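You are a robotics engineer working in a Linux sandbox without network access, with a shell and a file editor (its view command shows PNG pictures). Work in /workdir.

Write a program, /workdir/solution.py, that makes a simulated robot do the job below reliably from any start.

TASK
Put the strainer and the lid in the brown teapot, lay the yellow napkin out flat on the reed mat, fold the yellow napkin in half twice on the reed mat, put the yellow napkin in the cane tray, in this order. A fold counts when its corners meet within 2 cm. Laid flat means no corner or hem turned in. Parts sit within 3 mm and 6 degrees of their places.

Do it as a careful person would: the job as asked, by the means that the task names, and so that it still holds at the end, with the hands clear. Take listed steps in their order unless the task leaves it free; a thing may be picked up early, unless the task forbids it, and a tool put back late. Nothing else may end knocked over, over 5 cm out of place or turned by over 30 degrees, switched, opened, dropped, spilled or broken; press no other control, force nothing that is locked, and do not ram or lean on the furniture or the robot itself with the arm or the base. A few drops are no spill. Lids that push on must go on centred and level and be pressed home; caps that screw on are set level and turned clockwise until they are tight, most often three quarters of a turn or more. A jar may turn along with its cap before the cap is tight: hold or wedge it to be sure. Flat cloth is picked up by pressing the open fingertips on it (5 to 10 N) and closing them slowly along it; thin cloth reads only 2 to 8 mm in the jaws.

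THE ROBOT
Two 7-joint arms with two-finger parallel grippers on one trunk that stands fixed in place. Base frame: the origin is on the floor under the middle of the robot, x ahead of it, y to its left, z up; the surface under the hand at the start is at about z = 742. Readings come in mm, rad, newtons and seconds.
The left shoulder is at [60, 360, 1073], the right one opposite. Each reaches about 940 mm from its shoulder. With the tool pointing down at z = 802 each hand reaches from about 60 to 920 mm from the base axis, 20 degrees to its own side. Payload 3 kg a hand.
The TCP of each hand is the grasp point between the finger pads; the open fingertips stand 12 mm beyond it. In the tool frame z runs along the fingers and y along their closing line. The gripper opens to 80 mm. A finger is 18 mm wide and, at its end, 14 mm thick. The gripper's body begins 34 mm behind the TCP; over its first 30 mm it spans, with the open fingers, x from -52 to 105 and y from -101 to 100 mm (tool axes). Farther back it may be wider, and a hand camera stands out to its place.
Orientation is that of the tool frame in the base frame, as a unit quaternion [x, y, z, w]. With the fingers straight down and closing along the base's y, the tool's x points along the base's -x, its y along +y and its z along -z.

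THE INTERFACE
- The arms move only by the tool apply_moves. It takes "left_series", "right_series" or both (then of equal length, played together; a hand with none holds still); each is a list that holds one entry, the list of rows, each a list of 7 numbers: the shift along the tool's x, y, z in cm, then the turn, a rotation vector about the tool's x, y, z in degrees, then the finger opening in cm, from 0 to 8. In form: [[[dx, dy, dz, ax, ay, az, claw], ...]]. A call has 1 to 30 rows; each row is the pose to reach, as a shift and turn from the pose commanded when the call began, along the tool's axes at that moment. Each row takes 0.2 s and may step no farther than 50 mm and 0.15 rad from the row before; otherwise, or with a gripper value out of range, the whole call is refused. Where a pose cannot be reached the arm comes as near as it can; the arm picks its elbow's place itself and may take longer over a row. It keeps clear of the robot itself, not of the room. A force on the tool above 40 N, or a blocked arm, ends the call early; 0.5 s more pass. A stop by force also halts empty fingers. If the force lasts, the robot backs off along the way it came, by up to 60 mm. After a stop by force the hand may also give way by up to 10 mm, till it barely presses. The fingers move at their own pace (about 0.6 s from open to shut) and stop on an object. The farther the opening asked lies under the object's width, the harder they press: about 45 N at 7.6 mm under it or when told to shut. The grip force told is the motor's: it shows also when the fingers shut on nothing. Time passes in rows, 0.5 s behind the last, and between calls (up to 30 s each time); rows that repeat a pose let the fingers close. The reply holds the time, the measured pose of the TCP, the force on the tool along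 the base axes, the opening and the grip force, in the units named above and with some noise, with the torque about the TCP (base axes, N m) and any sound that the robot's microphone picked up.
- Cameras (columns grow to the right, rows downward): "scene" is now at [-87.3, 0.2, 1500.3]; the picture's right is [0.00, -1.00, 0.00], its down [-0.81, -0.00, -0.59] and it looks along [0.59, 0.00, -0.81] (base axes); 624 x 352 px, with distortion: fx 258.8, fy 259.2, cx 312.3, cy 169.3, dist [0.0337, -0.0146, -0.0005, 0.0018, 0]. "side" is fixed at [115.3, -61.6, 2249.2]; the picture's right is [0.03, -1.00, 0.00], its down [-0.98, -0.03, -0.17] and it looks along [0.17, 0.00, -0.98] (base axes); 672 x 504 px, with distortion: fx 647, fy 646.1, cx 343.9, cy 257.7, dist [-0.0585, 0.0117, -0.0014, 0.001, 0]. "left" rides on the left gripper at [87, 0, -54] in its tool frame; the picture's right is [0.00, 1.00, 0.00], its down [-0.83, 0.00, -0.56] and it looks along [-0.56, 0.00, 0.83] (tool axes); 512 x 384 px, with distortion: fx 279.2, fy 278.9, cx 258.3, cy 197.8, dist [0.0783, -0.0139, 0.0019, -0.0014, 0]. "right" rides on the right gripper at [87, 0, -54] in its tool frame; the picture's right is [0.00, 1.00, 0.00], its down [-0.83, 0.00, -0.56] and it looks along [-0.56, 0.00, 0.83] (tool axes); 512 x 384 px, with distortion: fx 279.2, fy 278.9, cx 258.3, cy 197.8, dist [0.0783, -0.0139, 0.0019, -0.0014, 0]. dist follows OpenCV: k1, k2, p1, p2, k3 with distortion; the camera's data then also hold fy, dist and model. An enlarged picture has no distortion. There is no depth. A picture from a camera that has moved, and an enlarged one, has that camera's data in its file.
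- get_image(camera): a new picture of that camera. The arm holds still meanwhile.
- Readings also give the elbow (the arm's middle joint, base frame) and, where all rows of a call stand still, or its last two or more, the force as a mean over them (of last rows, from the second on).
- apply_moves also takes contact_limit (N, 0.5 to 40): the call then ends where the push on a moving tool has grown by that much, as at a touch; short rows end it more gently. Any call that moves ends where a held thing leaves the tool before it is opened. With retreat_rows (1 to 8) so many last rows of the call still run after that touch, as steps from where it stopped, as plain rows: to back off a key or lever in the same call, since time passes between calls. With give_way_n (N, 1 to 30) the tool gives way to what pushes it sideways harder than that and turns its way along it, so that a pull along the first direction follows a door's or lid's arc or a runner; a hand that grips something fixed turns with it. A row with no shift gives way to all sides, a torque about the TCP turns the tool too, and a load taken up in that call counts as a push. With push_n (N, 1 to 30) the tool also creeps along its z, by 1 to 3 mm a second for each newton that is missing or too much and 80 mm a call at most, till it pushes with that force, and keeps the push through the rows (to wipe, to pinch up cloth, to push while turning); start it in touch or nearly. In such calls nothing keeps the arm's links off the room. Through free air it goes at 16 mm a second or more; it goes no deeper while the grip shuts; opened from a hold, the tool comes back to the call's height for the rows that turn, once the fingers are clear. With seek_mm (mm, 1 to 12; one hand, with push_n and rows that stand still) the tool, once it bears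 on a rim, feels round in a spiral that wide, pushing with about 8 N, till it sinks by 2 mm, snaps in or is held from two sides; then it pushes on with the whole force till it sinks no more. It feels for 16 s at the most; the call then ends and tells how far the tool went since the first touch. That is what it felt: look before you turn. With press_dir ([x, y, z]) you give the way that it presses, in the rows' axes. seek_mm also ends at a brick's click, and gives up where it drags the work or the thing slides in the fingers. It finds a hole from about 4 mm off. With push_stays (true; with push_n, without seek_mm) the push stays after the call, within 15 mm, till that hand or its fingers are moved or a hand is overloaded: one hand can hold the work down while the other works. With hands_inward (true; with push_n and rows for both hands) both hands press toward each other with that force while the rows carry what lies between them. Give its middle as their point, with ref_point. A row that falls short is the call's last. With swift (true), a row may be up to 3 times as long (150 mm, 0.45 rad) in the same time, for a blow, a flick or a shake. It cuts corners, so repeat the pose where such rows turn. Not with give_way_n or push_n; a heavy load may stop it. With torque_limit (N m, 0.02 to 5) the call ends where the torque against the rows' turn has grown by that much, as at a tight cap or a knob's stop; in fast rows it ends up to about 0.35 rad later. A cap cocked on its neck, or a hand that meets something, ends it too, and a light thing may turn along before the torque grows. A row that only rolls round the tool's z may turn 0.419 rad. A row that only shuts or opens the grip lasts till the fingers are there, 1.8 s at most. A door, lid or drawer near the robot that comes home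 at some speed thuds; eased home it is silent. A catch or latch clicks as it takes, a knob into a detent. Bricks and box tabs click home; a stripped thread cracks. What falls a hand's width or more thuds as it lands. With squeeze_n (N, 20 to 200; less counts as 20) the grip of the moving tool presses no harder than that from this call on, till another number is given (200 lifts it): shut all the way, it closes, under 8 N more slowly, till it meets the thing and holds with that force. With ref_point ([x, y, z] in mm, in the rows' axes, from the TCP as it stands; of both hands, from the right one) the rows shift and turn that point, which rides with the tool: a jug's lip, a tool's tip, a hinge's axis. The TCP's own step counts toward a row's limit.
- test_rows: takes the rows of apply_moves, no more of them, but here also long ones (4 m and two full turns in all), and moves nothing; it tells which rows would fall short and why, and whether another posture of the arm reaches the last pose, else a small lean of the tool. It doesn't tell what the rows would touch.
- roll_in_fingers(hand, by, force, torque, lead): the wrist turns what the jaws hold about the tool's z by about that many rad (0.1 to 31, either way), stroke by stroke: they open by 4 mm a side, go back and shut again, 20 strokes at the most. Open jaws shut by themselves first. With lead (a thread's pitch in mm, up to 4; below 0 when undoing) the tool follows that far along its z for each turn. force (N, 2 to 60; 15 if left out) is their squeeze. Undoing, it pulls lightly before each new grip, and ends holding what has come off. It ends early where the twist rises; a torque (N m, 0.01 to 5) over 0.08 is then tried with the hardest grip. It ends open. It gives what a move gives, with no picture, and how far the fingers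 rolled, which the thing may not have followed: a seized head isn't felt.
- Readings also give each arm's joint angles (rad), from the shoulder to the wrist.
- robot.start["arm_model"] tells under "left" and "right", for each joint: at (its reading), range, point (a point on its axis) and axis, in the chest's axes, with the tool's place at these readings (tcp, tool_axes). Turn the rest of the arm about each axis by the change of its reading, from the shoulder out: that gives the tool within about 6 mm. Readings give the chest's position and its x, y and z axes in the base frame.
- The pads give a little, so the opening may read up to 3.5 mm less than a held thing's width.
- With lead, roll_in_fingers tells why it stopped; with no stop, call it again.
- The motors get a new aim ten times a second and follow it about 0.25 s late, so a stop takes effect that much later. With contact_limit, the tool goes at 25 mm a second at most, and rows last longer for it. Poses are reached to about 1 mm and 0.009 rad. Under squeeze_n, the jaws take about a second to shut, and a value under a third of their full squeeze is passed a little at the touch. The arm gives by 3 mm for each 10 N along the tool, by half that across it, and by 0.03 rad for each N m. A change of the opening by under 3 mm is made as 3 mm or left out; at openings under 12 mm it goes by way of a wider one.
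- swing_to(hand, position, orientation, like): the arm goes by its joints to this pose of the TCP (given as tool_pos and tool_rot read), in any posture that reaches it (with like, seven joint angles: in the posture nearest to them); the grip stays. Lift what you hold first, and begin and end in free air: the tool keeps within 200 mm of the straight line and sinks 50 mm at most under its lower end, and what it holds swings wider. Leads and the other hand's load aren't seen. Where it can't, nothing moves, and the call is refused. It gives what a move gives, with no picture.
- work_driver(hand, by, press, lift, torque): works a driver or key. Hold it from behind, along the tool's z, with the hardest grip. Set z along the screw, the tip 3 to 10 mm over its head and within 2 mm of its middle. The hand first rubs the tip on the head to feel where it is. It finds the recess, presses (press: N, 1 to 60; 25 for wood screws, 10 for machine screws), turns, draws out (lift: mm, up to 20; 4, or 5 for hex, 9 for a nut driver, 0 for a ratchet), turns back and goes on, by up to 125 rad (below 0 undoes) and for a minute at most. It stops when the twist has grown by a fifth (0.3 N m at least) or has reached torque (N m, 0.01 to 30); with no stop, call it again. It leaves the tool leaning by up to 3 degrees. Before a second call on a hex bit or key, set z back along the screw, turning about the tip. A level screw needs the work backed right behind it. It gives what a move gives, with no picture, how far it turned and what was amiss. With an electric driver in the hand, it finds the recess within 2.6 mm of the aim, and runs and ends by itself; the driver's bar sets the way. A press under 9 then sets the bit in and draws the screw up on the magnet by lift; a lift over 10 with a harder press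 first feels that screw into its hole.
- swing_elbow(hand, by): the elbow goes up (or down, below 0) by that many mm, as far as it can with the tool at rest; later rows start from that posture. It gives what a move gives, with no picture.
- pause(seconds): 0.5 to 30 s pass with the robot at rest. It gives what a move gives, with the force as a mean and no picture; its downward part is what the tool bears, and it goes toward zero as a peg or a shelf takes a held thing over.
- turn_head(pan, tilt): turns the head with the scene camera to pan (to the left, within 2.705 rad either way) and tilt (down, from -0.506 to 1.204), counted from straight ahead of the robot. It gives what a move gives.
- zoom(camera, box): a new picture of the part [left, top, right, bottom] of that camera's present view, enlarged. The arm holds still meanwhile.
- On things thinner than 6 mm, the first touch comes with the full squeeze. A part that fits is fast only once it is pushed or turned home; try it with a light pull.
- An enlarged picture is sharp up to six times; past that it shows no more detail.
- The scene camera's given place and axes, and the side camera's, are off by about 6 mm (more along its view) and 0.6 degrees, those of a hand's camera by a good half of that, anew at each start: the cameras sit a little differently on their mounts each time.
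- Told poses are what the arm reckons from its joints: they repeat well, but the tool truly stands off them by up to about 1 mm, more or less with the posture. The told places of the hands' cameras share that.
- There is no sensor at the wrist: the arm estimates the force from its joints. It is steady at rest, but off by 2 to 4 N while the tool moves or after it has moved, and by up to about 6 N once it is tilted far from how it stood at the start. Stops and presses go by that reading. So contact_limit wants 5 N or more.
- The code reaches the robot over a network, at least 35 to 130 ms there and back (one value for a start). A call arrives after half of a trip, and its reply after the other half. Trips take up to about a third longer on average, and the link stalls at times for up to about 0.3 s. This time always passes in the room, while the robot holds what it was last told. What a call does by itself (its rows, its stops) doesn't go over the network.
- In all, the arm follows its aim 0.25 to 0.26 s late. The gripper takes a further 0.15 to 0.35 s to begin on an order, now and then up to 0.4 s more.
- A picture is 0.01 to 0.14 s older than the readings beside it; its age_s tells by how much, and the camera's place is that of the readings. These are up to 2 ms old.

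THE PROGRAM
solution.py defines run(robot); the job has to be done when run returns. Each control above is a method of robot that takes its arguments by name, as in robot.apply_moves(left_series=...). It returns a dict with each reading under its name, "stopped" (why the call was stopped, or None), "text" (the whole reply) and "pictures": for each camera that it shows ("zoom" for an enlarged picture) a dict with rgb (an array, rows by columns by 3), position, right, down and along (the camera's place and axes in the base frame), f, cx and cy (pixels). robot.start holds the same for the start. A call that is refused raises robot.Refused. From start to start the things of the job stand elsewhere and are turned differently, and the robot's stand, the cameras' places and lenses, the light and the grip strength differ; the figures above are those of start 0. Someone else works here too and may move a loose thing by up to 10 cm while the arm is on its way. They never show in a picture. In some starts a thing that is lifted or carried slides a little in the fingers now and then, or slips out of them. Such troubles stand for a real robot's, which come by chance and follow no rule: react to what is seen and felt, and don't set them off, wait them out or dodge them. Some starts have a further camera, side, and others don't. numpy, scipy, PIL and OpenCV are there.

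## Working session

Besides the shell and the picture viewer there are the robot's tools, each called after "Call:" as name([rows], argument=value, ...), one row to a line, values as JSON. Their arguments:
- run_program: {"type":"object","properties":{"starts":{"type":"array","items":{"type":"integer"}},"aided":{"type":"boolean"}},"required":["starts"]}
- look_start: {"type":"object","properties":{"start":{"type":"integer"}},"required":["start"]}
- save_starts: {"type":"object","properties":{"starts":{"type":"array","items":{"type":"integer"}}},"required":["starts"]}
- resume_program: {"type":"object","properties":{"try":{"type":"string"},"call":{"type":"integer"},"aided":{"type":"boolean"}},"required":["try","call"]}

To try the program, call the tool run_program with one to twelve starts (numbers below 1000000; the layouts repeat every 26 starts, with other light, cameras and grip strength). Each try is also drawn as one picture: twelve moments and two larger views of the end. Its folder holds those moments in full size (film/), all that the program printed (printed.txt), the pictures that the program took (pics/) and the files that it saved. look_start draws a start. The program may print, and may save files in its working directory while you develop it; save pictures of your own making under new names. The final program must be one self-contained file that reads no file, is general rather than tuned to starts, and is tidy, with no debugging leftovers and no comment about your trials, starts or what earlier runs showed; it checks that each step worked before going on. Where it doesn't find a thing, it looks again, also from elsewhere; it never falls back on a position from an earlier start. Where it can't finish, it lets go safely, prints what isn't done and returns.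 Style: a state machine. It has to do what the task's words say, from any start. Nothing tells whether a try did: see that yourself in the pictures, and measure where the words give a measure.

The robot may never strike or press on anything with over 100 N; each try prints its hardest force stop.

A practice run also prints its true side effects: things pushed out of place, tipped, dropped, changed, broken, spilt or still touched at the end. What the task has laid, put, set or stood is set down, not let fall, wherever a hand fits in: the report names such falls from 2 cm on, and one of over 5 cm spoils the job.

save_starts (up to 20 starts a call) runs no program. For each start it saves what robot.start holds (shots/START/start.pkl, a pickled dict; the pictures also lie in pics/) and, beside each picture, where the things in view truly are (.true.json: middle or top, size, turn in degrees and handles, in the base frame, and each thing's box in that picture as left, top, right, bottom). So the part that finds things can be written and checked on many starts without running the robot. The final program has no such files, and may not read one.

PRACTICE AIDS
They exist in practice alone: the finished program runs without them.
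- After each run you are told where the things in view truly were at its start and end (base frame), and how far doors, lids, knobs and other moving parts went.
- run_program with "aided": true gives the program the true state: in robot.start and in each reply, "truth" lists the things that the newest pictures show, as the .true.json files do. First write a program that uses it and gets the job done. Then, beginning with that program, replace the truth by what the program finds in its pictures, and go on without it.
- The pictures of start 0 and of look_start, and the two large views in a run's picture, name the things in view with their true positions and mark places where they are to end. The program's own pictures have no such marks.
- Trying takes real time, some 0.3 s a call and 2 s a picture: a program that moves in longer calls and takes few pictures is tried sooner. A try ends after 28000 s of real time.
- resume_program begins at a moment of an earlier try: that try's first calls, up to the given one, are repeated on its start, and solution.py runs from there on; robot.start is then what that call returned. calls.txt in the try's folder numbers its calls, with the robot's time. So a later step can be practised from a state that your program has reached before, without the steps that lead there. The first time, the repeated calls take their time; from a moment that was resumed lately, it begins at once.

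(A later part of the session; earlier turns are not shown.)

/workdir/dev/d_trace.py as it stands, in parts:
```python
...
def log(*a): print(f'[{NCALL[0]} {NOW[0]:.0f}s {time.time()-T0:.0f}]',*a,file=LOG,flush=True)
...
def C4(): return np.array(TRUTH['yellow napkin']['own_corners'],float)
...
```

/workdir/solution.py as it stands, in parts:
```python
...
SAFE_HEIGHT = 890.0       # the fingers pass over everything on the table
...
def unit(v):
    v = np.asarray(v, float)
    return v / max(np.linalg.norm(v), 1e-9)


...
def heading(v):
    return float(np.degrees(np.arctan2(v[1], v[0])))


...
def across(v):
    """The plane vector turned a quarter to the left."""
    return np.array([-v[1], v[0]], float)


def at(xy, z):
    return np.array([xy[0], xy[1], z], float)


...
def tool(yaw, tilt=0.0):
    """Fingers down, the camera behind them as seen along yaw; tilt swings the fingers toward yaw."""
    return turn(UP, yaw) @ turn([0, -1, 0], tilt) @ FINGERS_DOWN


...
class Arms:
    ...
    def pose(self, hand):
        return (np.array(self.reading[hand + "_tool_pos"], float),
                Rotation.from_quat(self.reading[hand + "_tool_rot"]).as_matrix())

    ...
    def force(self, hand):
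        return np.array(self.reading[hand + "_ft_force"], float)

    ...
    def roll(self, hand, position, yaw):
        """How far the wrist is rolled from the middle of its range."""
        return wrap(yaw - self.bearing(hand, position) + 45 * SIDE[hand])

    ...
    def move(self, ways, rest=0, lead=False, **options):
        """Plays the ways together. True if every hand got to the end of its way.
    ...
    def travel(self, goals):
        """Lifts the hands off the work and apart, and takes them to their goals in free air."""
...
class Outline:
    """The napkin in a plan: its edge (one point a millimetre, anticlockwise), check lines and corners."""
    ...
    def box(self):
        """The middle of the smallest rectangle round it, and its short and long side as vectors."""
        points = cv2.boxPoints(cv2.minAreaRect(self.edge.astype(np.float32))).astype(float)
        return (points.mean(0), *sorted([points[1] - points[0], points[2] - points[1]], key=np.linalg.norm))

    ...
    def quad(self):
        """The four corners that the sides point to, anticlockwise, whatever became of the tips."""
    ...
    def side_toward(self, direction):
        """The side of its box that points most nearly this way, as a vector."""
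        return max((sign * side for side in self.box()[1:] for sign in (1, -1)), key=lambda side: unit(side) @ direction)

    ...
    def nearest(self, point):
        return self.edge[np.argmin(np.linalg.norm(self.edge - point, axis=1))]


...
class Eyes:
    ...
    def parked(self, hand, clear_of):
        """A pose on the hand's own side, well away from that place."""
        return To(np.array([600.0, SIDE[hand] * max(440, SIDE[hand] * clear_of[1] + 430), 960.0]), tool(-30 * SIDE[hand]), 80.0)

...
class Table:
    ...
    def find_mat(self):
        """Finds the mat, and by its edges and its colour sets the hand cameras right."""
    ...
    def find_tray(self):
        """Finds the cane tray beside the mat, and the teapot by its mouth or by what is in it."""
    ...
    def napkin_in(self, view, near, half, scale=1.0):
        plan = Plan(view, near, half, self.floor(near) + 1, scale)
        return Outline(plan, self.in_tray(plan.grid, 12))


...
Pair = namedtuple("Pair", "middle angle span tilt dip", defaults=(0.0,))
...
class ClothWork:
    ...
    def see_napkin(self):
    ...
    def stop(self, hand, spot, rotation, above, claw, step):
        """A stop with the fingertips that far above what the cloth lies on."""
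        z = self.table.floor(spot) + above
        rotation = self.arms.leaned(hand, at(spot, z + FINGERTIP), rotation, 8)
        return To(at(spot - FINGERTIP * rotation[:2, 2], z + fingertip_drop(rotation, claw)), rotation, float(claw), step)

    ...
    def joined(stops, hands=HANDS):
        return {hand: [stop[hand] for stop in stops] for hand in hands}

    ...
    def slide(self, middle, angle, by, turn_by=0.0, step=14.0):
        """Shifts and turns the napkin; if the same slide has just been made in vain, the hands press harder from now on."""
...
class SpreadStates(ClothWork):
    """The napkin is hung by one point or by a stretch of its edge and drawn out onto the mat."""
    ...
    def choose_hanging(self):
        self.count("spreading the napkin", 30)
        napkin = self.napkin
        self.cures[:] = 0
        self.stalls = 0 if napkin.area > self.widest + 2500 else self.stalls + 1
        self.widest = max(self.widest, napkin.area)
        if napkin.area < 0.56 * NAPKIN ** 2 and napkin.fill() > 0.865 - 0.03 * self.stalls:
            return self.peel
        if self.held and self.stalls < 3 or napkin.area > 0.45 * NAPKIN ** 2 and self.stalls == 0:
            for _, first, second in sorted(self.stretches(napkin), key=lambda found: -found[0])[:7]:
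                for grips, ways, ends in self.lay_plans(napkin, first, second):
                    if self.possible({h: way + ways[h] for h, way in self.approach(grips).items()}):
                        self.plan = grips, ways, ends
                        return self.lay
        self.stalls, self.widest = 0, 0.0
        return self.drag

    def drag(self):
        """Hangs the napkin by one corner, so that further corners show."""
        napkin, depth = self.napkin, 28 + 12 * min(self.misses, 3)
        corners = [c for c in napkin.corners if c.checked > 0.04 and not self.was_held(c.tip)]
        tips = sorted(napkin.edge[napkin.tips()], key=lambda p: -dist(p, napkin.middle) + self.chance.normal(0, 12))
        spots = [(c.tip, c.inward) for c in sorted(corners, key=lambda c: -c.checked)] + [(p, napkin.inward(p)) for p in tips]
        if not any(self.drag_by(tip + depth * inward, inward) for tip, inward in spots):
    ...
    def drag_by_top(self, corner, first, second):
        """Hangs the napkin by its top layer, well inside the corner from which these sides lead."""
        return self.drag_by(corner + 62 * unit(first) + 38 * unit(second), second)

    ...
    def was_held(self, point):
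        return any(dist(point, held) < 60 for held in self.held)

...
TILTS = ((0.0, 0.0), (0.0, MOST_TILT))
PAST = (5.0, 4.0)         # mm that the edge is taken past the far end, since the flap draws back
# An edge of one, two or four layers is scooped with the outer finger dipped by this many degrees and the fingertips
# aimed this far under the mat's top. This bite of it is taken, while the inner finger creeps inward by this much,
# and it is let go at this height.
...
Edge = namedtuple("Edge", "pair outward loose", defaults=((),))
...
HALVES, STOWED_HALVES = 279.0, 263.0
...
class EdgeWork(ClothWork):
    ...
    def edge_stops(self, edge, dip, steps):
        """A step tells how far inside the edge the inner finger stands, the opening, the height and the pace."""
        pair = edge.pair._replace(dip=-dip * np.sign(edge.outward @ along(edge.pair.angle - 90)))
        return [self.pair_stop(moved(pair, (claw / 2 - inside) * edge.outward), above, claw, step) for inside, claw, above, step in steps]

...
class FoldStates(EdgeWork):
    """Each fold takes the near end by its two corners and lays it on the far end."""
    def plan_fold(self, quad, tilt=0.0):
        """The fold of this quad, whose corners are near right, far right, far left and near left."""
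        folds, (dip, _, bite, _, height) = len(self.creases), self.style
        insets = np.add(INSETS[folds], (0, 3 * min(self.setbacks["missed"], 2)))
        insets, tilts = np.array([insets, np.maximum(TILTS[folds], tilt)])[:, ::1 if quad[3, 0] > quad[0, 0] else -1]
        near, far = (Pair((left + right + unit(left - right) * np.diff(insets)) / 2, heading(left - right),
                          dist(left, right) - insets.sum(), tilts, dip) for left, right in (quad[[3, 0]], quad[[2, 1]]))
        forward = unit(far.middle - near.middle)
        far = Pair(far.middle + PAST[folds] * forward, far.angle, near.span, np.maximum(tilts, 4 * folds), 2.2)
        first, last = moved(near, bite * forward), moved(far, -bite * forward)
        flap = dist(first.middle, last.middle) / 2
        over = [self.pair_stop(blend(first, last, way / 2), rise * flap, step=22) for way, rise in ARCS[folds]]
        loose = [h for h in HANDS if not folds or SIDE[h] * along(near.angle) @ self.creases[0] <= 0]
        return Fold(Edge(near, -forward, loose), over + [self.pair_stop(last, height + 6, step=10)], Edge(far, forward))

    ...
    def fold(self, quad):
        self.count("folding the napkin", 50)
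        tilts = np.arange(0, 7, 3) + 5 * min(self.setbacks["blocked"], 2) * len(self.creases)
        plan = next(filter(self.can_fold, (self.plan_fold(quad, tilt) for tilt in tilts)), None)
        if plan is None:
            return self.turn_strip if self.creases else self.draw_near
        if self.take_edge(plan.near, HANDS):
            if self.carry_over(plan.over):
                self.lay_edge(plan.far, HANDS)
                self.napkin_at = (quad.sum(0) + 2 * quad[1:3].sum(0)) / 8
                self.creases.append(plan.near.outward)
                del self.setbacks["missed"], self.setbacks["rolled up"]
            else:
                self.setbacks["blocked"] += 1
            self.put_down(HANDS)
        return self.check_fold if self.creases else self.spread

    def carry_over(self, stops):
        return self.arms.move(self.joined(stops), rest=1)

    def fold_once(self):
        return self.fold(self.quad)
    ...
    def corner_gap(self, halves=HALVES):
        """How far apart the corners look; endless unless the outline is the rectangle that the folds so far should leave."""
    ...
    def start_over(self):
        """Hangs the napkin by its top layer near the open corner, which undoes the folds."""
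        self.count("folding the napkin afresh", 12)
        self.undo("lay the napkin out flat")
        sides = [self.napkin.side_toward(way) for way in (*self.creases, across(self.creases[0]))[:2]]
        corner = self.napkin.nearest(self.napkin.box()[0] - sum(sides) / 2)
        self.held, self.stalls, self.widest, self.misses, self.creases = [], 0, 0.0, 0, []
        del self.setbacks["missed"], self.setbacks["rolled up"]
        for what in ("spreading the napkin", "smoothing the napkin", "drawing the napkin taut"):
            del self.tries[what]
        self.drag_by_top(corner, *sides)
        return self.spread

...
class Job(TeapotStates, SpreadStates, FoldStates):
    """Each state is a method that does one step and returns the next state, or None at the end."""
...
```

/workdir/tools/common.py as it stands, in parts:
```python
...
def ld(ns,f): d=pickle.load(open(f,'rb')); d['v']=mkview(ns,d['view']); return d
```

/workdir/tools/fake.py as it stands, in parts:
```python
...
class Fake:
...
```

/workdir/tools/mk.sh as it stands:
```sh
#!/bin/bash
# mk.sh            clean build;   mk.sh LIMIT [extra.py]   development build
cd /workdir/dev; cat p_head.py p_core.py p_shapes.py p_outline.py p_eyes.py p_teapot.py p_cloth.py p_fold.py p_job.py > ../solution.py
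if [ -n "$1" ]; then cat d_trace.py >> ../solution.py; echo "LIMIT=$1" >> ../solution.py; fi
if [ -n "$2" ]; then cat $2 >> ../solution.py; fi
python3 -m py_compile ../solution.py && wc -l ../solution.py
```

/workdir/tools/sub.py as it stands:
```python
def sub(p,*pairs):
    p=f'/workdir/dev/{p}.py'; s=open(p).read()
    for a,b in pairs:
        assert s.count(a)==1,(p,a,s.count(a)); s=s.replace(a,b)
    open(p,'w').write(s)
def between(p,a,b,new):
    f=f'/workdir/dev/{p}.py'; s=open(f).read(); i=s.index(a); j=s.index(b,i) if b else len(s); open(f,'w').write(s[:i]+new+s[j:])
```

View /tmp/m.png

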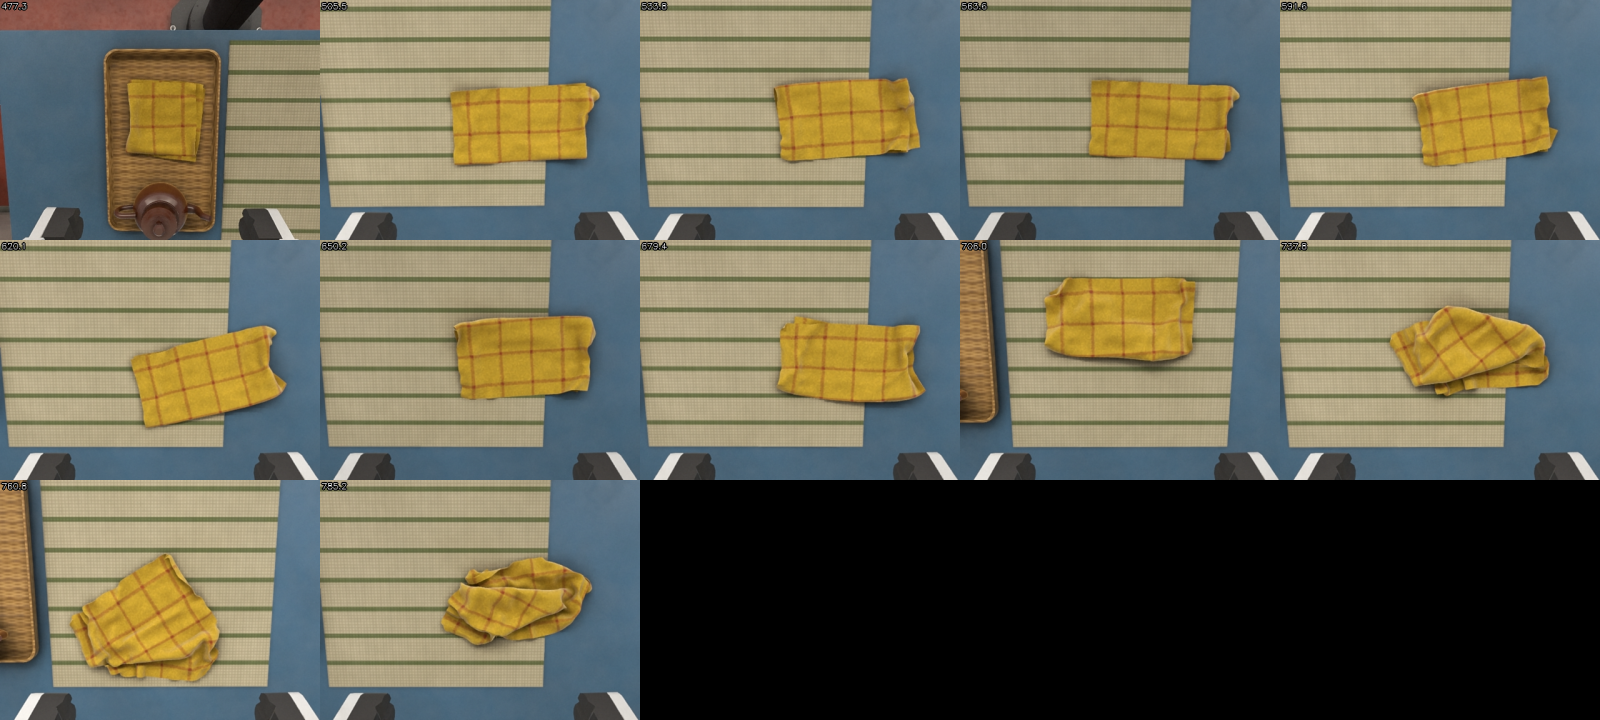

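```bash
cd /workdir; python3 - <<'E'
import sys; sys.path.insert(0,'tools')
from sub import *
sub('p_cloth',
('''        self.stalls, self.widest = 0, 0.0
        middle, *sides = self.napkin.box()
        for corner in sorted(self.napkin.corners, key=lambda c: 0.03 * self.was_held(c.tip) - c.checked + self.chance.normal(0, 0.01)):
            if self.drag_by_top(corner.tip, *(side * np.sign(side @ (middle - corner.tip)) for side in sides)):
                return self.spread
''','''        self.stalls, self.widest = 0, 0.0
        self.tries["peeling"] += 1
        middle, *sides = self.napkin.box()
        farther = (0.0, 0.14, 0.28)[self.tries["peeling"] % 3]
        for corner in sorted(self.napkin.corners, key=lambda c: 0.03 * self.was_held(c.tip) - c.checked + self.chance.normal(0, 0.01)):
            short, long = (side * np.sign(side @ (middle - corner.tip)) for side in sides)
            if self.drag_by_top(corner.tip + farther * long, short, long):
                return self.spread
'''))
sub('p_fold',
('''PAST = (5.0, 4.0)         # mm that the edge is taken past the far end, since the flap draws back
''','''PAST = (5.0, 4.0)         # mm that the edge is taken past the far end, since the flap draws back
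ASIDE = 3.5               # mm that it is taken toward an earlier crease, since the loose corners splay
'''),
('''        far = Pair(far.middle + PAST[folds] * forward, far.angle,''','''        far = Pair(far.middle + PAST[folds] * forward + ASIDE * sum(self.creases), far.angle,'''),
('''                return self.check_fold
        return self.start_over
''','''                return self.check_fold
        by = self.table.mat + (-110, 55) - middle
        if np.linalg.norm(by) > 25 and any(self.slide(middle + lead * unit(by), angle, by) for lead in (20, 45)):
            return self.check_fold
        return self.start_over
'''),
('''"drawing the napkin taut"):
            del''','''"drawing the napkin taut", "peeling"):
            del'''))
E
cat > dev/x_nudge.py <<'E'

ORDER={}
_flaws=Outline.flaws
Outline.flaws=lambda s:[f._replace(size=f.size-7-3*JOB[0].tries["smoothing the napkin"]) for f in _flaws(s)]
_slack=SpreadStates.slackest
SpreadStates.slackest=lambda s:(_slack(s)[0]-8-2*s.tries["smoothing the napkin"],_slack(s)[1])
FoldStates.may_pass=lambda s,gap,limit: gap<45
def survey(s):
    s.table.find_mat(); s.table.find_tray(); s.table.find_tray=lambda:None; return s.spread
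Job.survey=survey
_f3=FoldStates.fold
def _fold3(s,quad):
    C0=C4()
    if not s.creases: ORDER['near']=np.argsort(C0[:,0])[:2]
    else:
        d=unit(quad[1:3].mean(0)-quad[[0,3]].mean(0)); o=np.argsort(C0[:,:2]@d); near=ORDER['near']
        ORDER['o']=[*sorted(o[2:],key=lambda k:k in near),*sorted(o[:2],key=lambda k:k not in near)]
    return _f3(s,quad)
FoldStates.fold=_fold3
class Lab:
    def __init__(s,j):
        s.j=j; sides=[j.napkin.side_toward(c) for c in j.creases]; s.a,s.b=map(unit,sides); s.size=np.linalg.norm(sides,axis=1)
        s.c0=j.napkin.box()[0]-sum(sides)/2; s.C0=s.C=C4()[ORDER['o']]; s.note('seen'); s.up=True
    @property
    def corner(s): return s.c0+(s.C[:2,:2]-s.C0[:2,:2]).mean(0)
    def note(s,tag,**k):
        C=C4()[ORDER['o']]; D=C-s.C; R=C-C[0]; s.C=C; f=lambda v:np.round(v).astype(int).tolist()
        log('LAB',tag,'dv',f(-D[:,:2]@s.b),'du',f(D[:,:2]@s.a),'| v',f(-R[1:,:2]@s.b),'u',f(R[1:,:2]@s.a),'z',f(C[:,2]-742),'gap',round(np.linalg.norm(C[:,None,:2]-C[:,:2],axis=-1).max()),k)
    def yaw(s,spot,way): return min((heading(way),heading(way)+180),key=lambda y:abs(s.j.arms.roll('right',spot,y)))
    def go(s,stop):
        j=s.j
        if s.up: j.arms.travel({'right':stop._replace(position=at(stop.position,SAFE_HEIGHT)),'left':j.eyes.parked('left',stop.position[:2])})
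        s.up=False
    def push(s,v,u,h,inside=40,claw=66.):
        if NOW[0]>LIMIT+12: return
        j=s.j; spot=s.corner+inside*s.b+68*s.a; by=-v*s.b+u*s.a; R=tool(s.yaw(spot,s.b)); S=lambda p,z,step:j.stop('right',p,R,z,claw,step)
        s.go(S(spot,40,45)); j.arms.move({'right':[S(spot,34,45),S(spot,h+10,14),S(spot,h,4)]},rest=1); F=j.arms.force('right')[2]; z=j.arms.pose('right')[0][2]-j.arms.aim['right'][0][2]
        j.arms.move({'right':[S(spot+by,h,4+abs(v)/8),S(spot+by,h,4),S(spot+by,34,10)]}); s.note(f'push v{v} u{u} h{h} in{inside}',F=float(F),z=round(float(z),1))
    def stops(s,spot,outward,dip,steps):
        e=Edge(Pair(spot,s.yaw(spot,across(outward)),0.,0.),outward); return s.j.joined(s.j.edge_stops(e,dip,steps),['right'])['right']
    def stroke(s,aside,above=-1,dip=2.2):
        if NOW[0]>LIMIT+12: return
        j=s.j; spot=j.napkin.nearest(s.c0+s.size[1]*s.b+aside*s.a)+s.corner-s.c0
        W=s.stops(spot,s.b,dip,[(22,4,36,45),(22,4,14,14),(22,4,above,4)]+[(18+c,c,above,9) for c in np.linspace(4,78,12)]+[(96,78,above,9),(96,78,36,12)])
        s.go(W[0]); j.arms.move({'right':W[:3]},rest=1); F=j.arms.force('right')[2]; j.arms.move({'right':W[3:]},lead=True); s.note(f'stroke aside{aside} above{above}',F=float(F))
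    def knead(s,by=12,above=0):
        if NOW[0]>LIMIT+12: return
        j=s.j; spot=s.corner+25*s.a
        W=s.stops(spot,-s.b,3.5,[(50,42,36,45),(50,42,14,14),(50,42,above,4)]+[(50-d,42-d,above,9) for d in np.linspace(0,by,4)]+[(50-by,42-by,above,9),(50-by,42-by,36,10)])
        s.go(W[0]); j.arms.move({'right':W[:3]},rest=1); F=j.arms.force('right')[2]; j.arms.move({'right':W[3:]},lead=True); s.note(f'knead {by}',F=float(F))
_stow=FoldStates.stow
def stow(s):
    lab=Lab(s); hs=[[7,4.5,2],[4.5,2,7],[2,7,4.5]][START%3]
    if NOW[0]<275:
        for k,h in enumerate(hs): lab.push(12*(-1)**(k+START//3),0,h)
        s.napkin=s.see_napkin(); lab=Lab(s)
    swap=START in SWAP
    if swap: s.creases.reverse()
    r=_stow(s)
    if swap: s.creases.reverse()
    log('LAB stow swap',swap,r.__name__); return r
def check_stowed(s):
    s.napkin=s.see_napkin(); s.corner_gap(STOWED_HALVES); L=Lab(s); k=START%3; hs=[[6,3.5,1],[3.5,1,6],[8,5,2]][k]
    if k==0: L.stroke(72); L.stroke(30)
    if k==2: L.push(85,0,8,inside=125); L.stroke(30,1,1.5)
    for h in hs: L.push(12,0,h)
    if k==1: L.stroke(45)
    L.knead(); L.push(0,10*(-1)**START,4); L.push(-12,0,4)
    if NOW[0]<LIMIT+8: s.napkin=s.see_napkin(); s.corner_gap(STOWED_HALVES); Lab(s)
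FoldStates.stow=stow; FoldStates.check_stowed=check_stowed
Job.withdraw=lambda s:None
SWAP=(241,171,170,183)
E
tools/mk.sh 365 x_nudge.py; cat > /tmp/sm.py <<'E'
import sys; sys.path.insert(0,'/workdir/tools')
from common import *
import os,traceback
from fake import Fake
ns={}; os.makedirs('/tmp/fk_start243',exist_ok=True); os.chdir('/tmp/fk_start243'); open('log.txt','w')
exec(compile(open('/workdir/solution.py').read(),'solution.py','exec'),ns)
for f,n in (('083_start243/v0188*napkin.pkl','stow'),('083_start243/v0200*napkin.pkl','check_stowed')):
  for S in (243,241,242):
    ns['START']=S
    f1=glob.glob('/workdir/runs/'+f)[0]; d=ld(ns,f1); j=ns['Job'](ns['Spy'](Fake(9,[f1]))); ns['JOB'][0]=j; t=j.table; ns['NOW'][0]=0
    t.mat,t.tray,t.pot,t.tray_yaw=d['mat'],d['tray'],d['pot'],d['tray_yaw']
    j.napkin=o=t.napkin_in(d['v'],d['c'],280); j.see_napkin=lambda:o; j.napkin_at=o.middle; j.creases=list(d['creases']); ns['ORDER']['o']=[0,1,2,3]
    r=getattr(j,n)(); print(n,r and r.__name__,ns['NOW'])
E
python3 /tmp/sm.py 2>&1 | tail -20; grep LAB /tmp/fk_start243/log.txt | cut -c1-120 | tail -22; python3 tools/smoke.py turn_strip,peel,fold_again '083_start243/v*_check_fold_' 2>&1 | tail
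```

```text
1969 ../solution.py
stow check_stowed [40.000000000000014]
stow check_stowed [53.000000000000014]
stow check_stowed [40.000000000000014]
The napkin does not lie folded.
The napkin does not lie folded.
check_stowed None [47.400000000000006]
The napkin does not lie folded.
The napkin does not lie folded.
check_stowed None [39.60000000000001]
The napkin does not lie folded.
The napkin does not lie folded.
check_stowed None [47.800000000000004]
[58 43s 1] LAB push v0 u-10 h4 in40 dv [0, 0, 0, 0] du [0, 0, 0, 0] | v [-62, -57, 29] u [-51, -175, -50] z [-1, -1, 15,
[60 47s 1] LAB push v-12 u0 h4 in40 dv [0, 0, 0, 0] du [0, 0, 0, 0] | v [-62, -57, 29] u [-51, -175, -50] z [-1, -1, 15,
[60 47s 1] LAB seen dv [0, 0, 0, 0] du [0, 0, 0, 0] | v [-62, -57, 29] u [-51, -175, -50] z [-1, -1, 15, 35] gap 184 {}
[60 0s 1] LAB seen dv [0, 0, 0, 0] du [0, 0, 0, 0] | v [-62, -57, 29] u [-51, -175, -50] z [-1, -1, 15, 35] gap 184 {}
[63 8s 1] LAB push v12 u0 h3.5 in40 dv [0, 0, 0, 0] du [0, 0, 0, 0] | v [-62, -57, 29] u [-51, -175, -50] z [-1, -1, 15,
[65 12s 1] LAB push v12 u0 h1 in40 dv [0, 0, 0, 0] du [0, 0, 0, 0] | v [-62, -57, 29] u [-51, -175, -50] z [-1, -1, 15, 
[67 16s 1] LAB push v12 u0 h6 in40 dv [0, 0, 0, 0] du [0, 0, 0, 0] | v [-62, -57, 29] u [-51, -175, -50] z [-1, -1, 15, 
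[69 25s 1] LAB stroke aside45 above-1 dv [0, 0, 0, 0] du [0, 0, 0, 0] | v [-62, -57, 29] u [-51, -175, -50] z [-1, -1, 1
[71 29s 1] LAB knead 12 dv [0, 0, 0, 0] du [0, 0, 0, 0] | v [-62, -57, 29] u [-51, -175, -50] z [-1, -1, 15, 35] gap 184
[73 36s 1] LAB push v0 u-10 h4 in40 dv [0, 0, 0, 0] du [0, 0, 0, 0] | v [-62, -57, 29] u [-51, -175, -50] z [-1, -1, 15,
[75 40s 1] LAB push v-12 u0 h4 in40 dv [0, 0, 0, 0] du [0, 0, 0, 0] | v [-62, -57, 29] u [-51, -175, -50] z [-1, -1, 15,
[75 40s 1] LAB seen dv [0, 0, 0, 0] du [0, 0, 0, 0] | v [-62, -57, 29] u [-51, -175, -50] z [-1, -1, 15, 35] gap 184 {}
[75 0s 1] LAB seen dv [0, 0, 0, 0] du [0, 0, 0, 0] | v [-62, -57, 29] u [-51, -175, -50] z [-1, -1, 15, 35] gap 184 {}
[78 9s 1] LAB push v85 u0 h8 in125 dv [0, 0, 0, 0] du [0, 0, 0, 0] | v [-62, -57, 29] u [-51, -175, -50] z [-1, -1, 15, 
[80 17s 1] LAB stroke aside30 above1 dv [0, 0, 0, 0] du [0, 0, 0, 0] | v [-62, -57, 29] u [-51, -175, -50] z [-1, -1, 15
[82 23s 1] LAB push v12 u0 h8 in40 dv [0, 0, 0, 0] du [0, 0, 0, 0] | v [-62, -57, 29] u [-51, -175, -50] z [-1, -1, 15, 
[84 27s 1] LAB push v12 u0 h5 in40 dv [0, 0, 0, 0] du [0, 0, 0, 0] | v [-62, -57, 29] u [-51, -175, -50] z [-1, -1, 15, 
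[86 31s 1] LAB push v12 u0 h2 in40 dv [0, 0, 0, 0] du [0, 0, 0, 0] | v [-62, -57, 29] u [-51, -175, -50] z [-1, -1, 15, 
[88 38s 1] LAB knead 12 dv [0, 0, 0, 0] du [0, 0, 0, 0] | v [-62, -57, 29] u [-51, -175, -50] z [-1, -1, 15, 35] gap 184
[90 44s 1] LAB push v0 u10 h4 in40 dv [0, 0, 0, 0] du [0, 0, 0, 0] | v [-62, -57, 29] u [-51, -175, -50] z [-1, -1, 15, 
[92 48s 1] LAB push v-12 u0 h4 in40 dv [0, 0, 0, 0] du [0, 0, 0, 0] | v [-62, -57, 29] u [-51, -175, -50] z [-1, -1, 15,
[92 48s 1] LAB seen dv [0, 0, 0, 0] du [0, 0, 0, 0] | v [-62, -57, 29] u [-51, -175, -50] z [-1, -1, 15, 35] gap 184 {}
  File "/workdir/tools/smoke.py", line 15, in <module>
    try: r=getattr(j,n)(); out.append(f'{n}>{r and r.__name__}')
           ~~~~~~~~~~~~^^
  File "solution.py", line 1627, in fold_again
    return self.fold(self.napkin.lengthwise())
           ~~~~~~~~~^^^^^^^^^^^^^^^^^^^^^^^^^^
  File "solution.py", line 1913, in _fold3
    d=unit(quad[1:3].mean(0)-quad[[0,3]].mean(0)); o=np.argsort(C0[:,:2]@d); near=ORDER['near']
                                                                                  ~~~~~^^^^^^^^
KeyError: 'near'
```

```bash
cd /workdir; python3 - <<'E'
p='dev/x_nudge.py'; s=open(p).read()
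s=s.replace("    if NOW[0]<275:\n","    if NOW[0]<275 or NOW[0]>328:\n").replace("        s.napkin=s.see_napkin(); lab=Lab(s)\n    swap","        if NOW[0]>328: return None\n        s.napkin=s.see_napkin(); lab=Lab(s)\n    swap")
s+="Job.PATIENCE=285\n"
open(p,'w').write(s)
E
tools/mk.sh 360 x_nudge.py; python3 /tmp/sm.py 2>&1 | tail -3
```

```text
1971 ../solution.py
The napkin does not lie folded.
The napkin does not lie folded.
check_stowed None [47.800000000000004]
```

Call:
run_program(starts=[243,241,227,171,174,183,212,228,170,187,1063,181], aided=true)

```text
start 243: the program ran to its end; ended at 351 s after 163 calls; force stops 0; side effects: none; picture: runs/087_start243/film.png
truly, at the start (base frame, mm): teapot strainer middle [791.0, 246.0, 768.0], turned -126.0 degrees; brown teapot lid middle [676.0, 387.0, 756.0], turned 84.0 degrees; yellow napkin middle [511.0, 308.0, 761.0], its own corners [[429.0, 308.0, 741.0], [483.0, 249.0, 741.0], [607.0, 260.0, 757.0], [477.0, 340.0, 777.0]], 23% lying open; reed mat top [565.0, -70.0, 742.0], turned 0.0 degrees; tea tray top [547.0, -420.0, 745.0], turned -90.0 degrees; brown teapot middle [670.0, -420.0, 785.0], turned -90.0 degrees; cane tray middle [547.0, -420.0, 751.0], turned -90.0 degrees
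truly, at the end (base frame, mm): teapot strainer middle [791.0, 246.0, 768.0], turned -126.0 degrees; brown teapot lid middle [676.0, 387.0, 756.0], turned 84.0 degrees; yellow napkin middle [667.0, -54.0, 746.0], its own corners [[765.0, -79.0, 745.0], [758.0, -77.0, 753.0], [756.0, -77.0, 746.0], [760.0, -67.0, 748.0]], 26% lying open; reed mat top [565.0, -70.0, 742.0], turned 0.0 degrees; tea tray top [547.0, -420.0, 745.0], turned -90.0 degrees; brown teapot middle [670.0, -420.0, 785.0], turned -90.0 degrees; cane tray middle [547.0, -420.0, 751.0], turned -90.0 degrees
The corners look 12 mm apart.
The corners look 10 mm apart.
The corners look 13 mm apart.
steps 4 t 351.4

start 241: the program ran to its end; ended at 349 s after 137 calls; force stops 0; side effects: none; picture: runs/087_start241/film.png
truly, at the start (base frame, mm): teapot strainer middle [672.0, 234.0, 768.0], turned -63.0 degrees; brown teapot lid middle [681.0, 424.0, 756.0], turned 13.0 degrees; yellow napkin middle [468.0, 339.0, 760.0], its own corners [[391.0, 335.0, 741.0], [465.0, 270.0, 741.0], [586.0, 335.0, 741.0], [418.0, 376.0, 759.0]], 22% lying open; reed mat top [565.0, -20.0, 742.0], turned 0.0 degrees; tea tray top [547.0, -370.0, 745.0], turned -90.0 degrees; cane tray middle [547.0, -370.0, 751.0], turned -90.0 degrees; brown teapot middle [670.0, -370.0, 785.0], turned -90.0 degrees
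truly, at the end (base frame, mm): teapot strainer middle [672.0, 234.0, 768.0], turned -63.0 degrees; brown teapot lid middle [681.0, 424.0, 756.0], turned 13.0 degrees; yellow napkin middle [471.0, -368.0, 749.0], its own corners [[397.0, -299.0, 753.0], [408.0, -301.0, 763.0], [406.0, -296.0, 748.0], [404.0, -302.0, 749.0]], 25% lying open; reed mat top [565.0, -20.0, 742.0], turned 0.0 degrees; tea tray top [547.0, -370.0, 745.0], turned -90.0 degrees; brown teapot middle [671.0, -370.0, 785.0], turned -90.0 degrees; cane tray middle [547.0, -370.0, 751.0], turned -90.0 degrees
The corners look 11 mm apart.
The corners look 9 mm apart.
The corners look 9 mm apart.
The corners look 13 mm apart.
The corners look 20 mm apart.
The corners look 33 mm apart.
steps 4 t 348.4

start 227: the program ran to its end; ended at 286 s after 133 calls; force stops 0; side effects: none; picture: runs/087_start227/film.png
truly, at the start (base frame, mm): teapot strainer middle [642.0, 240.0, 768.0], turned 169.0 degrees; brown teapot lid middle [660.0, 365.0, 756.0], turned 9.0 degrees; yellow napkin middle [391.0, 274.0, 759.0], its own corners [[310.0, 309.0, 741.0], [348.0, 226.0, 741.0], [507.0, 197.0, 741.0], [362.0, 329.0, 777.0]], 27% lying open; reed mat top [465.0, -70.0, 742.0], turned 0.0 degrees; tea tray top [447.0, -420.0, 745.0], turned -90.0 degrees; brown teapot middle [570.0, -420.0, 785.0], turned -90.0 degrees
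truly, at the end (base frame, mm): teapot strainer middle [642.0, 240.0, 768.0], turned 169.0 degrees; brown teapot lid middle [660.0, 365.0, 756.0], turned 9.0 degrees; yellow napkin middle [511.0, -28.0, 745.0], its own corners [[350.0, 102.0, 743.0], [380.0, -177.0, 747.0], [663.0, -153.0, 743.0], [626.0, 107.0, 748.0]], 94% lying open; reed mat top [465.0, -70.0, 742.0], turned 0.0 degrees; tea tray top [447.0, -420.0, 745.0], turned -90.0 degrees; brown teapot middle [570.0, -420.0, 785.0], turned -90.0 degrees; cane tray middle [447.0, -420.0, 751.0], turned -90.0 degrees
The napkin does not lie folded.
Stuck smoothing the napkin did not work
steps 2 t 285.5

start 171: the program ran to its end; ended at 325 s after 132 calls; force stops 1, the hardest at 47 N; side effects: none; picture: runs/087_start171/film.png
truly, at the start (base frame, mm): teapot strainer middle [894.0, 250.0, 768.0], turned -127.0 degrees; brown teapot lid middle [786.0, 396.0, 756.0], turned 27.0 degrees; yellow napkin middle [539.0, 369.0, 760.0], its own corners [[458.0, 358.0, 743.0], [535.0, 302.0, 741.0], [657.0, 359.0, 741.0], [482.0, 436.0, 783.0]], 23% lying open; reed mat top [615.0, 30.0, 742.0], turned 0.0 degrees; tea tray top [597.0, -320.0, 745.0], turned -90.0 degrees
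truly, at the end (base frame, mm): teapot strainer middle [894.0, 250.0, 768.0], turned -127.0 degrees; brown teapot lid middle [786.0, 396.0, 756.0], turned 27.0 degrees; yellow napkin middle [569.0, -309.0, 749.0], its own corners [[647.0, -245.0, 751.0], [646.0, -249.0, 750.0], [646.0, -249.0, 749.0], [641.0, -244.0, 754.0]], 26% lying open; reed mat top [615.0, 30.0, 742.0], turned 0.0 degrees; tea tray top [598.0, -320.0, 745.0], turned -90.0 degrees; brown teapot middle [721.0, -359.0, 785.0], turned -63.0 degrees; cane tray middle [598.0, -320.0, 751.0], turned -90.0 degrees
The corners look 8 mm apart.
The corners look 8 mm apart.
The corners look 10 mm apart.
The corners look 28 mm apart.
The corners look 23 mm apart.
steps 4 t 324.1

start 174: the program ran to its end; ended at 309 s after 131 calls; force stops 0; side effects: none; picture: runs/087_start174/film.png
truly, at the start (base frame, mm): teapot strainer middle [759.0, 250.0, 768.0], turned 72.0 degrees; brown teapot lid middle [660.0, 250.0, 756.0], turned -90.0 degrees; yellow napkin middle [458.0, 217.0, 758.0], its own corners [[371.0, 232.0, 741.0], [421.0, 166.0, 741.0], [544.0, 161.0, 741.0], [455.0, 262.0, 795.0]], 22% lying open; reed mat top [565.0, -120.0, 742.0], turned 0.0 degrees; tea tray top [547.0, -470.0, 745.0], turned -90.0 degrees; cane tray middle [547.0, -470.0, 751.0], turned -90.0 degrees; brown teapot middle [670.0, -470.0, 785.0], turned -90.0 degrees
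truly, at the end (base frame, mm): teapot strainer middle [759.0, 250.0, 768.0], turned 72.0 degrees; brown teapot lid middle [660.0, 250.0, 756.0], turned -90.0 degrees; yellow napkin middle [496.0, -457.0, 749.0], its own corners [[564.0, -386.0, 752.0], [557.0, -398.0, 759.0], [571.0, -390.0, 751.0], [564.0, -389.0, 752.0]], 26% lying open; reed mat top [565.0, -120.0, 742.0], turned 0.0 degrees; tea tray top [547.0, -470.0, 745.0], turned -90.0 degrees; brown teapot middle [670.0, -470.0, 785.0], turned -90.0 degrees; cane tray middle [547.0, -470.0, 751.0], turned -90.0 degrees
The corners look 8 mm apart.
The corners look 5 mm apart.
The corners look 16 mm apart.
The corners look 21 mm apart.
The corners look 16 mm apart.
steps 4 t 308.3

start 183: the program ran to its end; ended at 328 s after 147 calls; force stops 1, the hardest at 40 N; side effects: none; picture: runs/087_start183/film.png
truly, at the start (base frame, mm): teapot strainer middle [743.0, 131.0, 768.0], turned 114.0 degrees; brown teapot lid middle [642.0, 342.0, 756.0], turned 41.0 degrees; yellow napkin middle [364.0, 312.0, 758.0], its own corners [[295.0, 344.0, 741.0], [331.0, 262.0, 741.0], [465.0, 257.0, 747.0], [418.0, 421.0, 742.0]], 27% lying open; reed mat top [465.0, -20.0, 742.0], turned 0.0 degrees; tea tray top [447.0, -370.0, 745.0], turned -90.0 degrees; brown teapot middle [570.0, -370.0, 785.0], turned -90.0 degrees; cane tray middle [447.0, -370.0, 751.0], turned -90.0 degrees
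truly, at the end (base frame, mm): teapot strainer middle [755.0, 131.0, 768.0], turned 114.0 degrees; brown teapot lid middle [642.0, 342.0, 756.0], turned 41.0 degrees; yellow napkin middle [408.0, -354.0, 749.0], its own corners [[481.0, -297.0, 748.0], [476.0, -285.0, 747.0], [474.0, -278.0, 755.0], [475.0, -282.0, 757.0]], 26% lying open; reed mat top [465.0, -20.0, 742.0], turned 0.0 degrees; tea tray top [447.0, -370.0, 745.0], turned -90.0 degrees; brown teapot middle [575.0, -383.0, 785.0], turned -83.0 degrees; cane tray middle [447.0, -370.0, 751.0], turned -90.0 degrees
The corners look 15 mm apart.
The corners look 14 mm apart.
The corners look 17 mm apart.
The corners look 29 mm apart.
The corners look 22 mm apart.
steps 4 t 327.3

start 212: the program ran to its end; ended at 313 s after 132 calls; force stops 0; side effects: none; picture: runs/087_start212/film.png
truly, at the start (base frame, mm): teapot strainer middle [833.0, 142.0, 768.0], turned -125.0 degrees; brown teapot lid middle [658.0, 359.0, 756.0], turned 4.0 degrees; yellow napkin middle [462.0, 347.0, 756.0], its own corners [[361.0, 366.0, 741.0], [413.0, 297.0, 741.0], [560.0, 298.0, 741.0], [485.0, 425.0, 747.0]], 27% lying open; reed mat top [515.0, -20.0, 742.0], turned 0.0 degrees; tea tray top [497.0, -370.0, 745.0], turned -90.0 degrees; brown teapot middle [620.0, -370.0, 785.0], turned -90.0 degrees; cane tray middle [497.0, -370.0, 751.0], turned -90.0 degrees
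truly, at the end (base frame, mm): teapot strainer middle [843.0, 144.0, 768.0], turned -117.0 degrees; brown teapot lid middle [658.0, 359.0, 756.0], turned 4.0 degrees; yellow napkin middle [446.0, -357.0, 748.0], its own corners [[520.0, -299.0, 752.0], [509.0, -278.0, 745.0], [520.0, -290.0, 755.0], [517.0, -300.0, 746.0]], 27% lying open; reed mat top [515.0, -20.0, 742.0], turned 0.0 degrees; tea tray top [497.0, -370.0, 745.0], turned -90.0 degrees; brown teapot middle [620.0, -370.0, 785.0], turned -90.0 degrees; cane tray middle [497.0, -370.0, 751.0], turned -90.0 degrees
The corners look 8 mm apart.
The corners look 10 mm apart.
The corners look 15 mm apart.
The corners look 33 mm apart.
The corners look 41 mm apart.
steps 4 t 312.4

start 228: the program ran to its end; ended at 370 s after 159 calls; force stops 6, the hardest at 46 N; side effects: none; picture: runs/087_start228/film.png
truly, at the start (base frame, mm): teapot strainer middle [611.0, 85.0, 768.0], turned 77.0 degrees; brown teapot lid middle [685.0, 240.0, 756.0], turned 33.0 degrees; yellow napkin middle [364.0, 175.0, 760.0], its own corners [[280.0, 174.0, 741.0], [346.0, 110.0, 741.0], [493.0, 150.0, 748.0], [318.0, 192.0, 772.0]], 26% lying open; reed mat top [465.0, -170.0, 742.0], turned 0.0 degrees; tea tray top [447.0, -520.0, 745.0], turned -90.0 degrees; brown teapot middle [570.0, -520.0, 785.0], turned -90.0 degrees
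truly, at the end (base frame, mm): teapot strainer middle [651.0, 121.0, 768.0], turned 78.0 degrees; brown teapot lid middle [685.0, 240.0, 756.0], turned 33.0 degrees; yellow napkin middle [391.0, -507.0, 749.0], its own corners [[463.0, -441.0, 762.0], [458.0, -453.0, 764.0], [456.0, -434.0, 749.0], [451.0, -434.0, 751.0]], 26% lying open; reed mat top [465.0, -170.0, 742.0], turned 0.0 degrees; tea tray top [448.0, -524.0, 745.0], turned -89.0 degrees; cane tray middle [448.0, -524.0, 751.0], turned -89.0 degrees; brown teapot middle [571.0, -523.0, 785.0], turned -90.0 degrees
The corners look 12 mm apart.
The corners look 15 mm apart.
The corners look 11 mm apart.
The corners look 19 mm apart.
steps 4 t 370.3

start 170: the program ran to its end; ended at 354 s after 146 calls; force stops 0; side effects: none; picture: runs/087_start170/film.png
truly, at the start (base frame, mm): teapot strainer middle [752.0, 294.0, 768.0], turned -12.0 degrees; brown teapot lid middle [891.0, 312.0, 756.0], turned -159.0 degrees; yellow napkin middle [546.0, 314.0, 760.0], its own corners [[459.0, 313.0, 741.0], [513.0, 248.0, 741.0], [636.0, 261.0, 748.0], [536.0, 359.0, 774.0]], 22% lying open; reed mat top [615.0, -20.0, 742.0], turned 0.0 degrees; tea tray top [597.0, -370.0, 745.0], turned -90.0 degrees
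truly, at the end (base frame, mm): teapot strainer middle [752.0, 294.0, 768.0], turned -12.0 degrees; brown teapot lid middle [891.0, 312.0, 756.0], turned -159.0 degrees; yellow napkin middle [545.0, -370.0, 748.0], its own corners [[605.0, -295.0, 746.0], [620.0, -317.0, 760.0], [635.0, -312.0, 746.0], [607.0, -299.0, 754.0]], 27% lying open; reed mat top [615.0, -20.0, 742.0], turned 0.0 degrees; tea tray top [597.0, -370.0, 745.0], turned -90.0 degrees; brown teapot middle [724.0, -388.0, 785.0], turned -78.0 degrees; cane tray middle [597.0, -370.0, 751.0], turned -90.0 degrees
The corners look 11 mm apart.
The corners look 8 mm apart.
The corners look 25 mm apart.
The corners look 44 mm apart.
The corners look 53 mm apart.
steps 4 t 354.1

start 187: the program ran to its end; ended at 356 s after 150 calls; force stops 0; side effects: none; picture: runs/087_start187/film.png
truly, at the start (base frame, mm): teapot strainer middle [739.0, 324.0, 768.0], turned 4.0 degrees; brown teapot lid middle [672.0, 449.0, 756.0], turned 21.0 degrees; yellow napkin middle [452.0, 451.0, 761.0], its own corners [[372.0, 447.0, 749.0], [439.0, 372.0, 741.0], [556.0, 428.0, 741.0], [403.0, 488.0, 764.0]], 21% lying open; reed mat top [515.0, 80.0, 742.0], turned 0.0 degrees; tea tray top [497.0, -270.0, 745.0], turned -90.0 degrees
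truly, at the end (base frame, mm): teapot strainer middle [739.0, 324.0, 768.0], turned 4.0 degrees; brown teapot lid middle [672.0, 449.0, 756.0], turned 21.0 degrees; yellow napkin middle [624.0, 107.0, 747.0], its own corners [[709.0, 135.0, 747.0], [714.0, 117.0, 767.0], [725.0, 122.0, 756.0], [713.0, 132.0, 748.0]], 26% lying open; reed mat top [515.0, 80.0, 742.0], turned 0.0 degrees; tea tray top [497.0, -270.0, 745.0], turned -90.0 degrees; brown teapot middle [620.0, -270.0, 785.0], turned -90.0 degrees; cane tray middle [497.0, -270.0, 751.0], turned -90.0 degrees
The corners look 12 mm apart.
The corners look 15 mm apart.
The corners look 13 mm apart.
The corners look 24 mm apart.
steps 4 t 356.4

start 1063: the program ran to its end; ended at 348 s after 161 calls; force stops 2, the hardest at 47 N; side effects: none; picture: runs/087_start1063/film.png
truly, at the start (base frame, mm): teapot strainer middle [726.0, 97.0, 768.0], turned 149.0 degrees; brown teapot lid middle [822.0, 150.0, 756.0], turned 92.0 degrees; yellow napkin middle [517.0, 185.0, 761.0], its own corners [[441.0, 194.0, 741.0], [501.0, 117.0, 741.0], [632.0, 175.0, 741.0], [493.0, 278.0, 756.0]], 22% lying open; reed mat top [565.0, -170.0, 742.0], turned 0.0 degrees; tea tray top [547.0, -520.0, 745.0], turned -90.0 degrees; brown teapot middle [670.0, -520.0, 785.0], turned -90.0 degrees
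truly, at the end (base frame, mm): teapot strainer middle [728.0, 102.0, 768.0], turned 154.0 degrees; brown teapot lid middle [822.0, 150.0, 756.0], turned 92.0 degrees; yellow napkin middle [503.0, -508.0, 749.0], its own corners [[571.0, -441.0, 761.0], [569.0, -442.0, 747.0], [569.0, -436.0, 746.0], [572.0, -447.0, 762.0]], 25% lying open; reed mat top [565.0, -170.0, 742.0], turned 0.0 degrees; tea tray top [548.0, -523.0, 745.0], turned -90.0 degrees; brown teapot middle [670.0, -522.0, 785.0], turned -90.0 degrees; cane tray middle [548.0, -523.0, 751.0], turned -90.0 degrees
The corners look 15 mm apart.
The corners look 7 mm apart.
The corners look 18 mm apart.
The corners look 18 mm apart.
The corners look 18 mm apart.
steps 4 t 348.3

start 181: the program ran to its end; ended at 286 s after 154 calls; force stops 0; side effects: none; picture: runs/087_start181/film.png
truly, at the start (base frame, mm): teapot strainer middle [794.0, 28.0, 768.0], turned -100.0 degrees; brown teapot lid middle [895.0, 57.0, 756.0], turned 172.0 degrees; yellow napkin middle [602.0, 105.0, 759.0], its own corners [[505.0, 102.0, 741.0], [543.0, 33.0, 741.0], [682.0, 47.0, 742.0], [584.0, 124.0, 776.0]], 23% lying open; reed mat top [665.0, -270.0, 742.0], turned 0.0 degrees; tea tray top [647.0, -620.0, 745.0], turned -90.0 degrees; cane tray middle [647.0, -620.0, 751.0], turned -90.0 degrees
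truly, at the end (base frame, mm): teapot strainer middle [795.0, 27.0, 768.0], turned -100.0 degrees; brown teapot lid middle [895.0, 57.0, 756.0], turned 172.0 degrees; yellow napkin middle [653.0, -198.0, 746.0], its own corners [[508.0, -326.0, 755.0], [763.0, -333.0, 744.0], [723.0, -107.0, 743.0], [537.0, -48.0, 743.0]], 84% lying open; reed mat top [665.0, -270.0, 742.0], turned 0.0 degrees; tea tray top [647.0, -620.0, 745.0], turned -90.0 degrees; small oil dish middle [712.0, 800.0, 751.0], turned -90.0 degrees
Stuck smoothing the napkin did not work
steps 2 t 285.9
```

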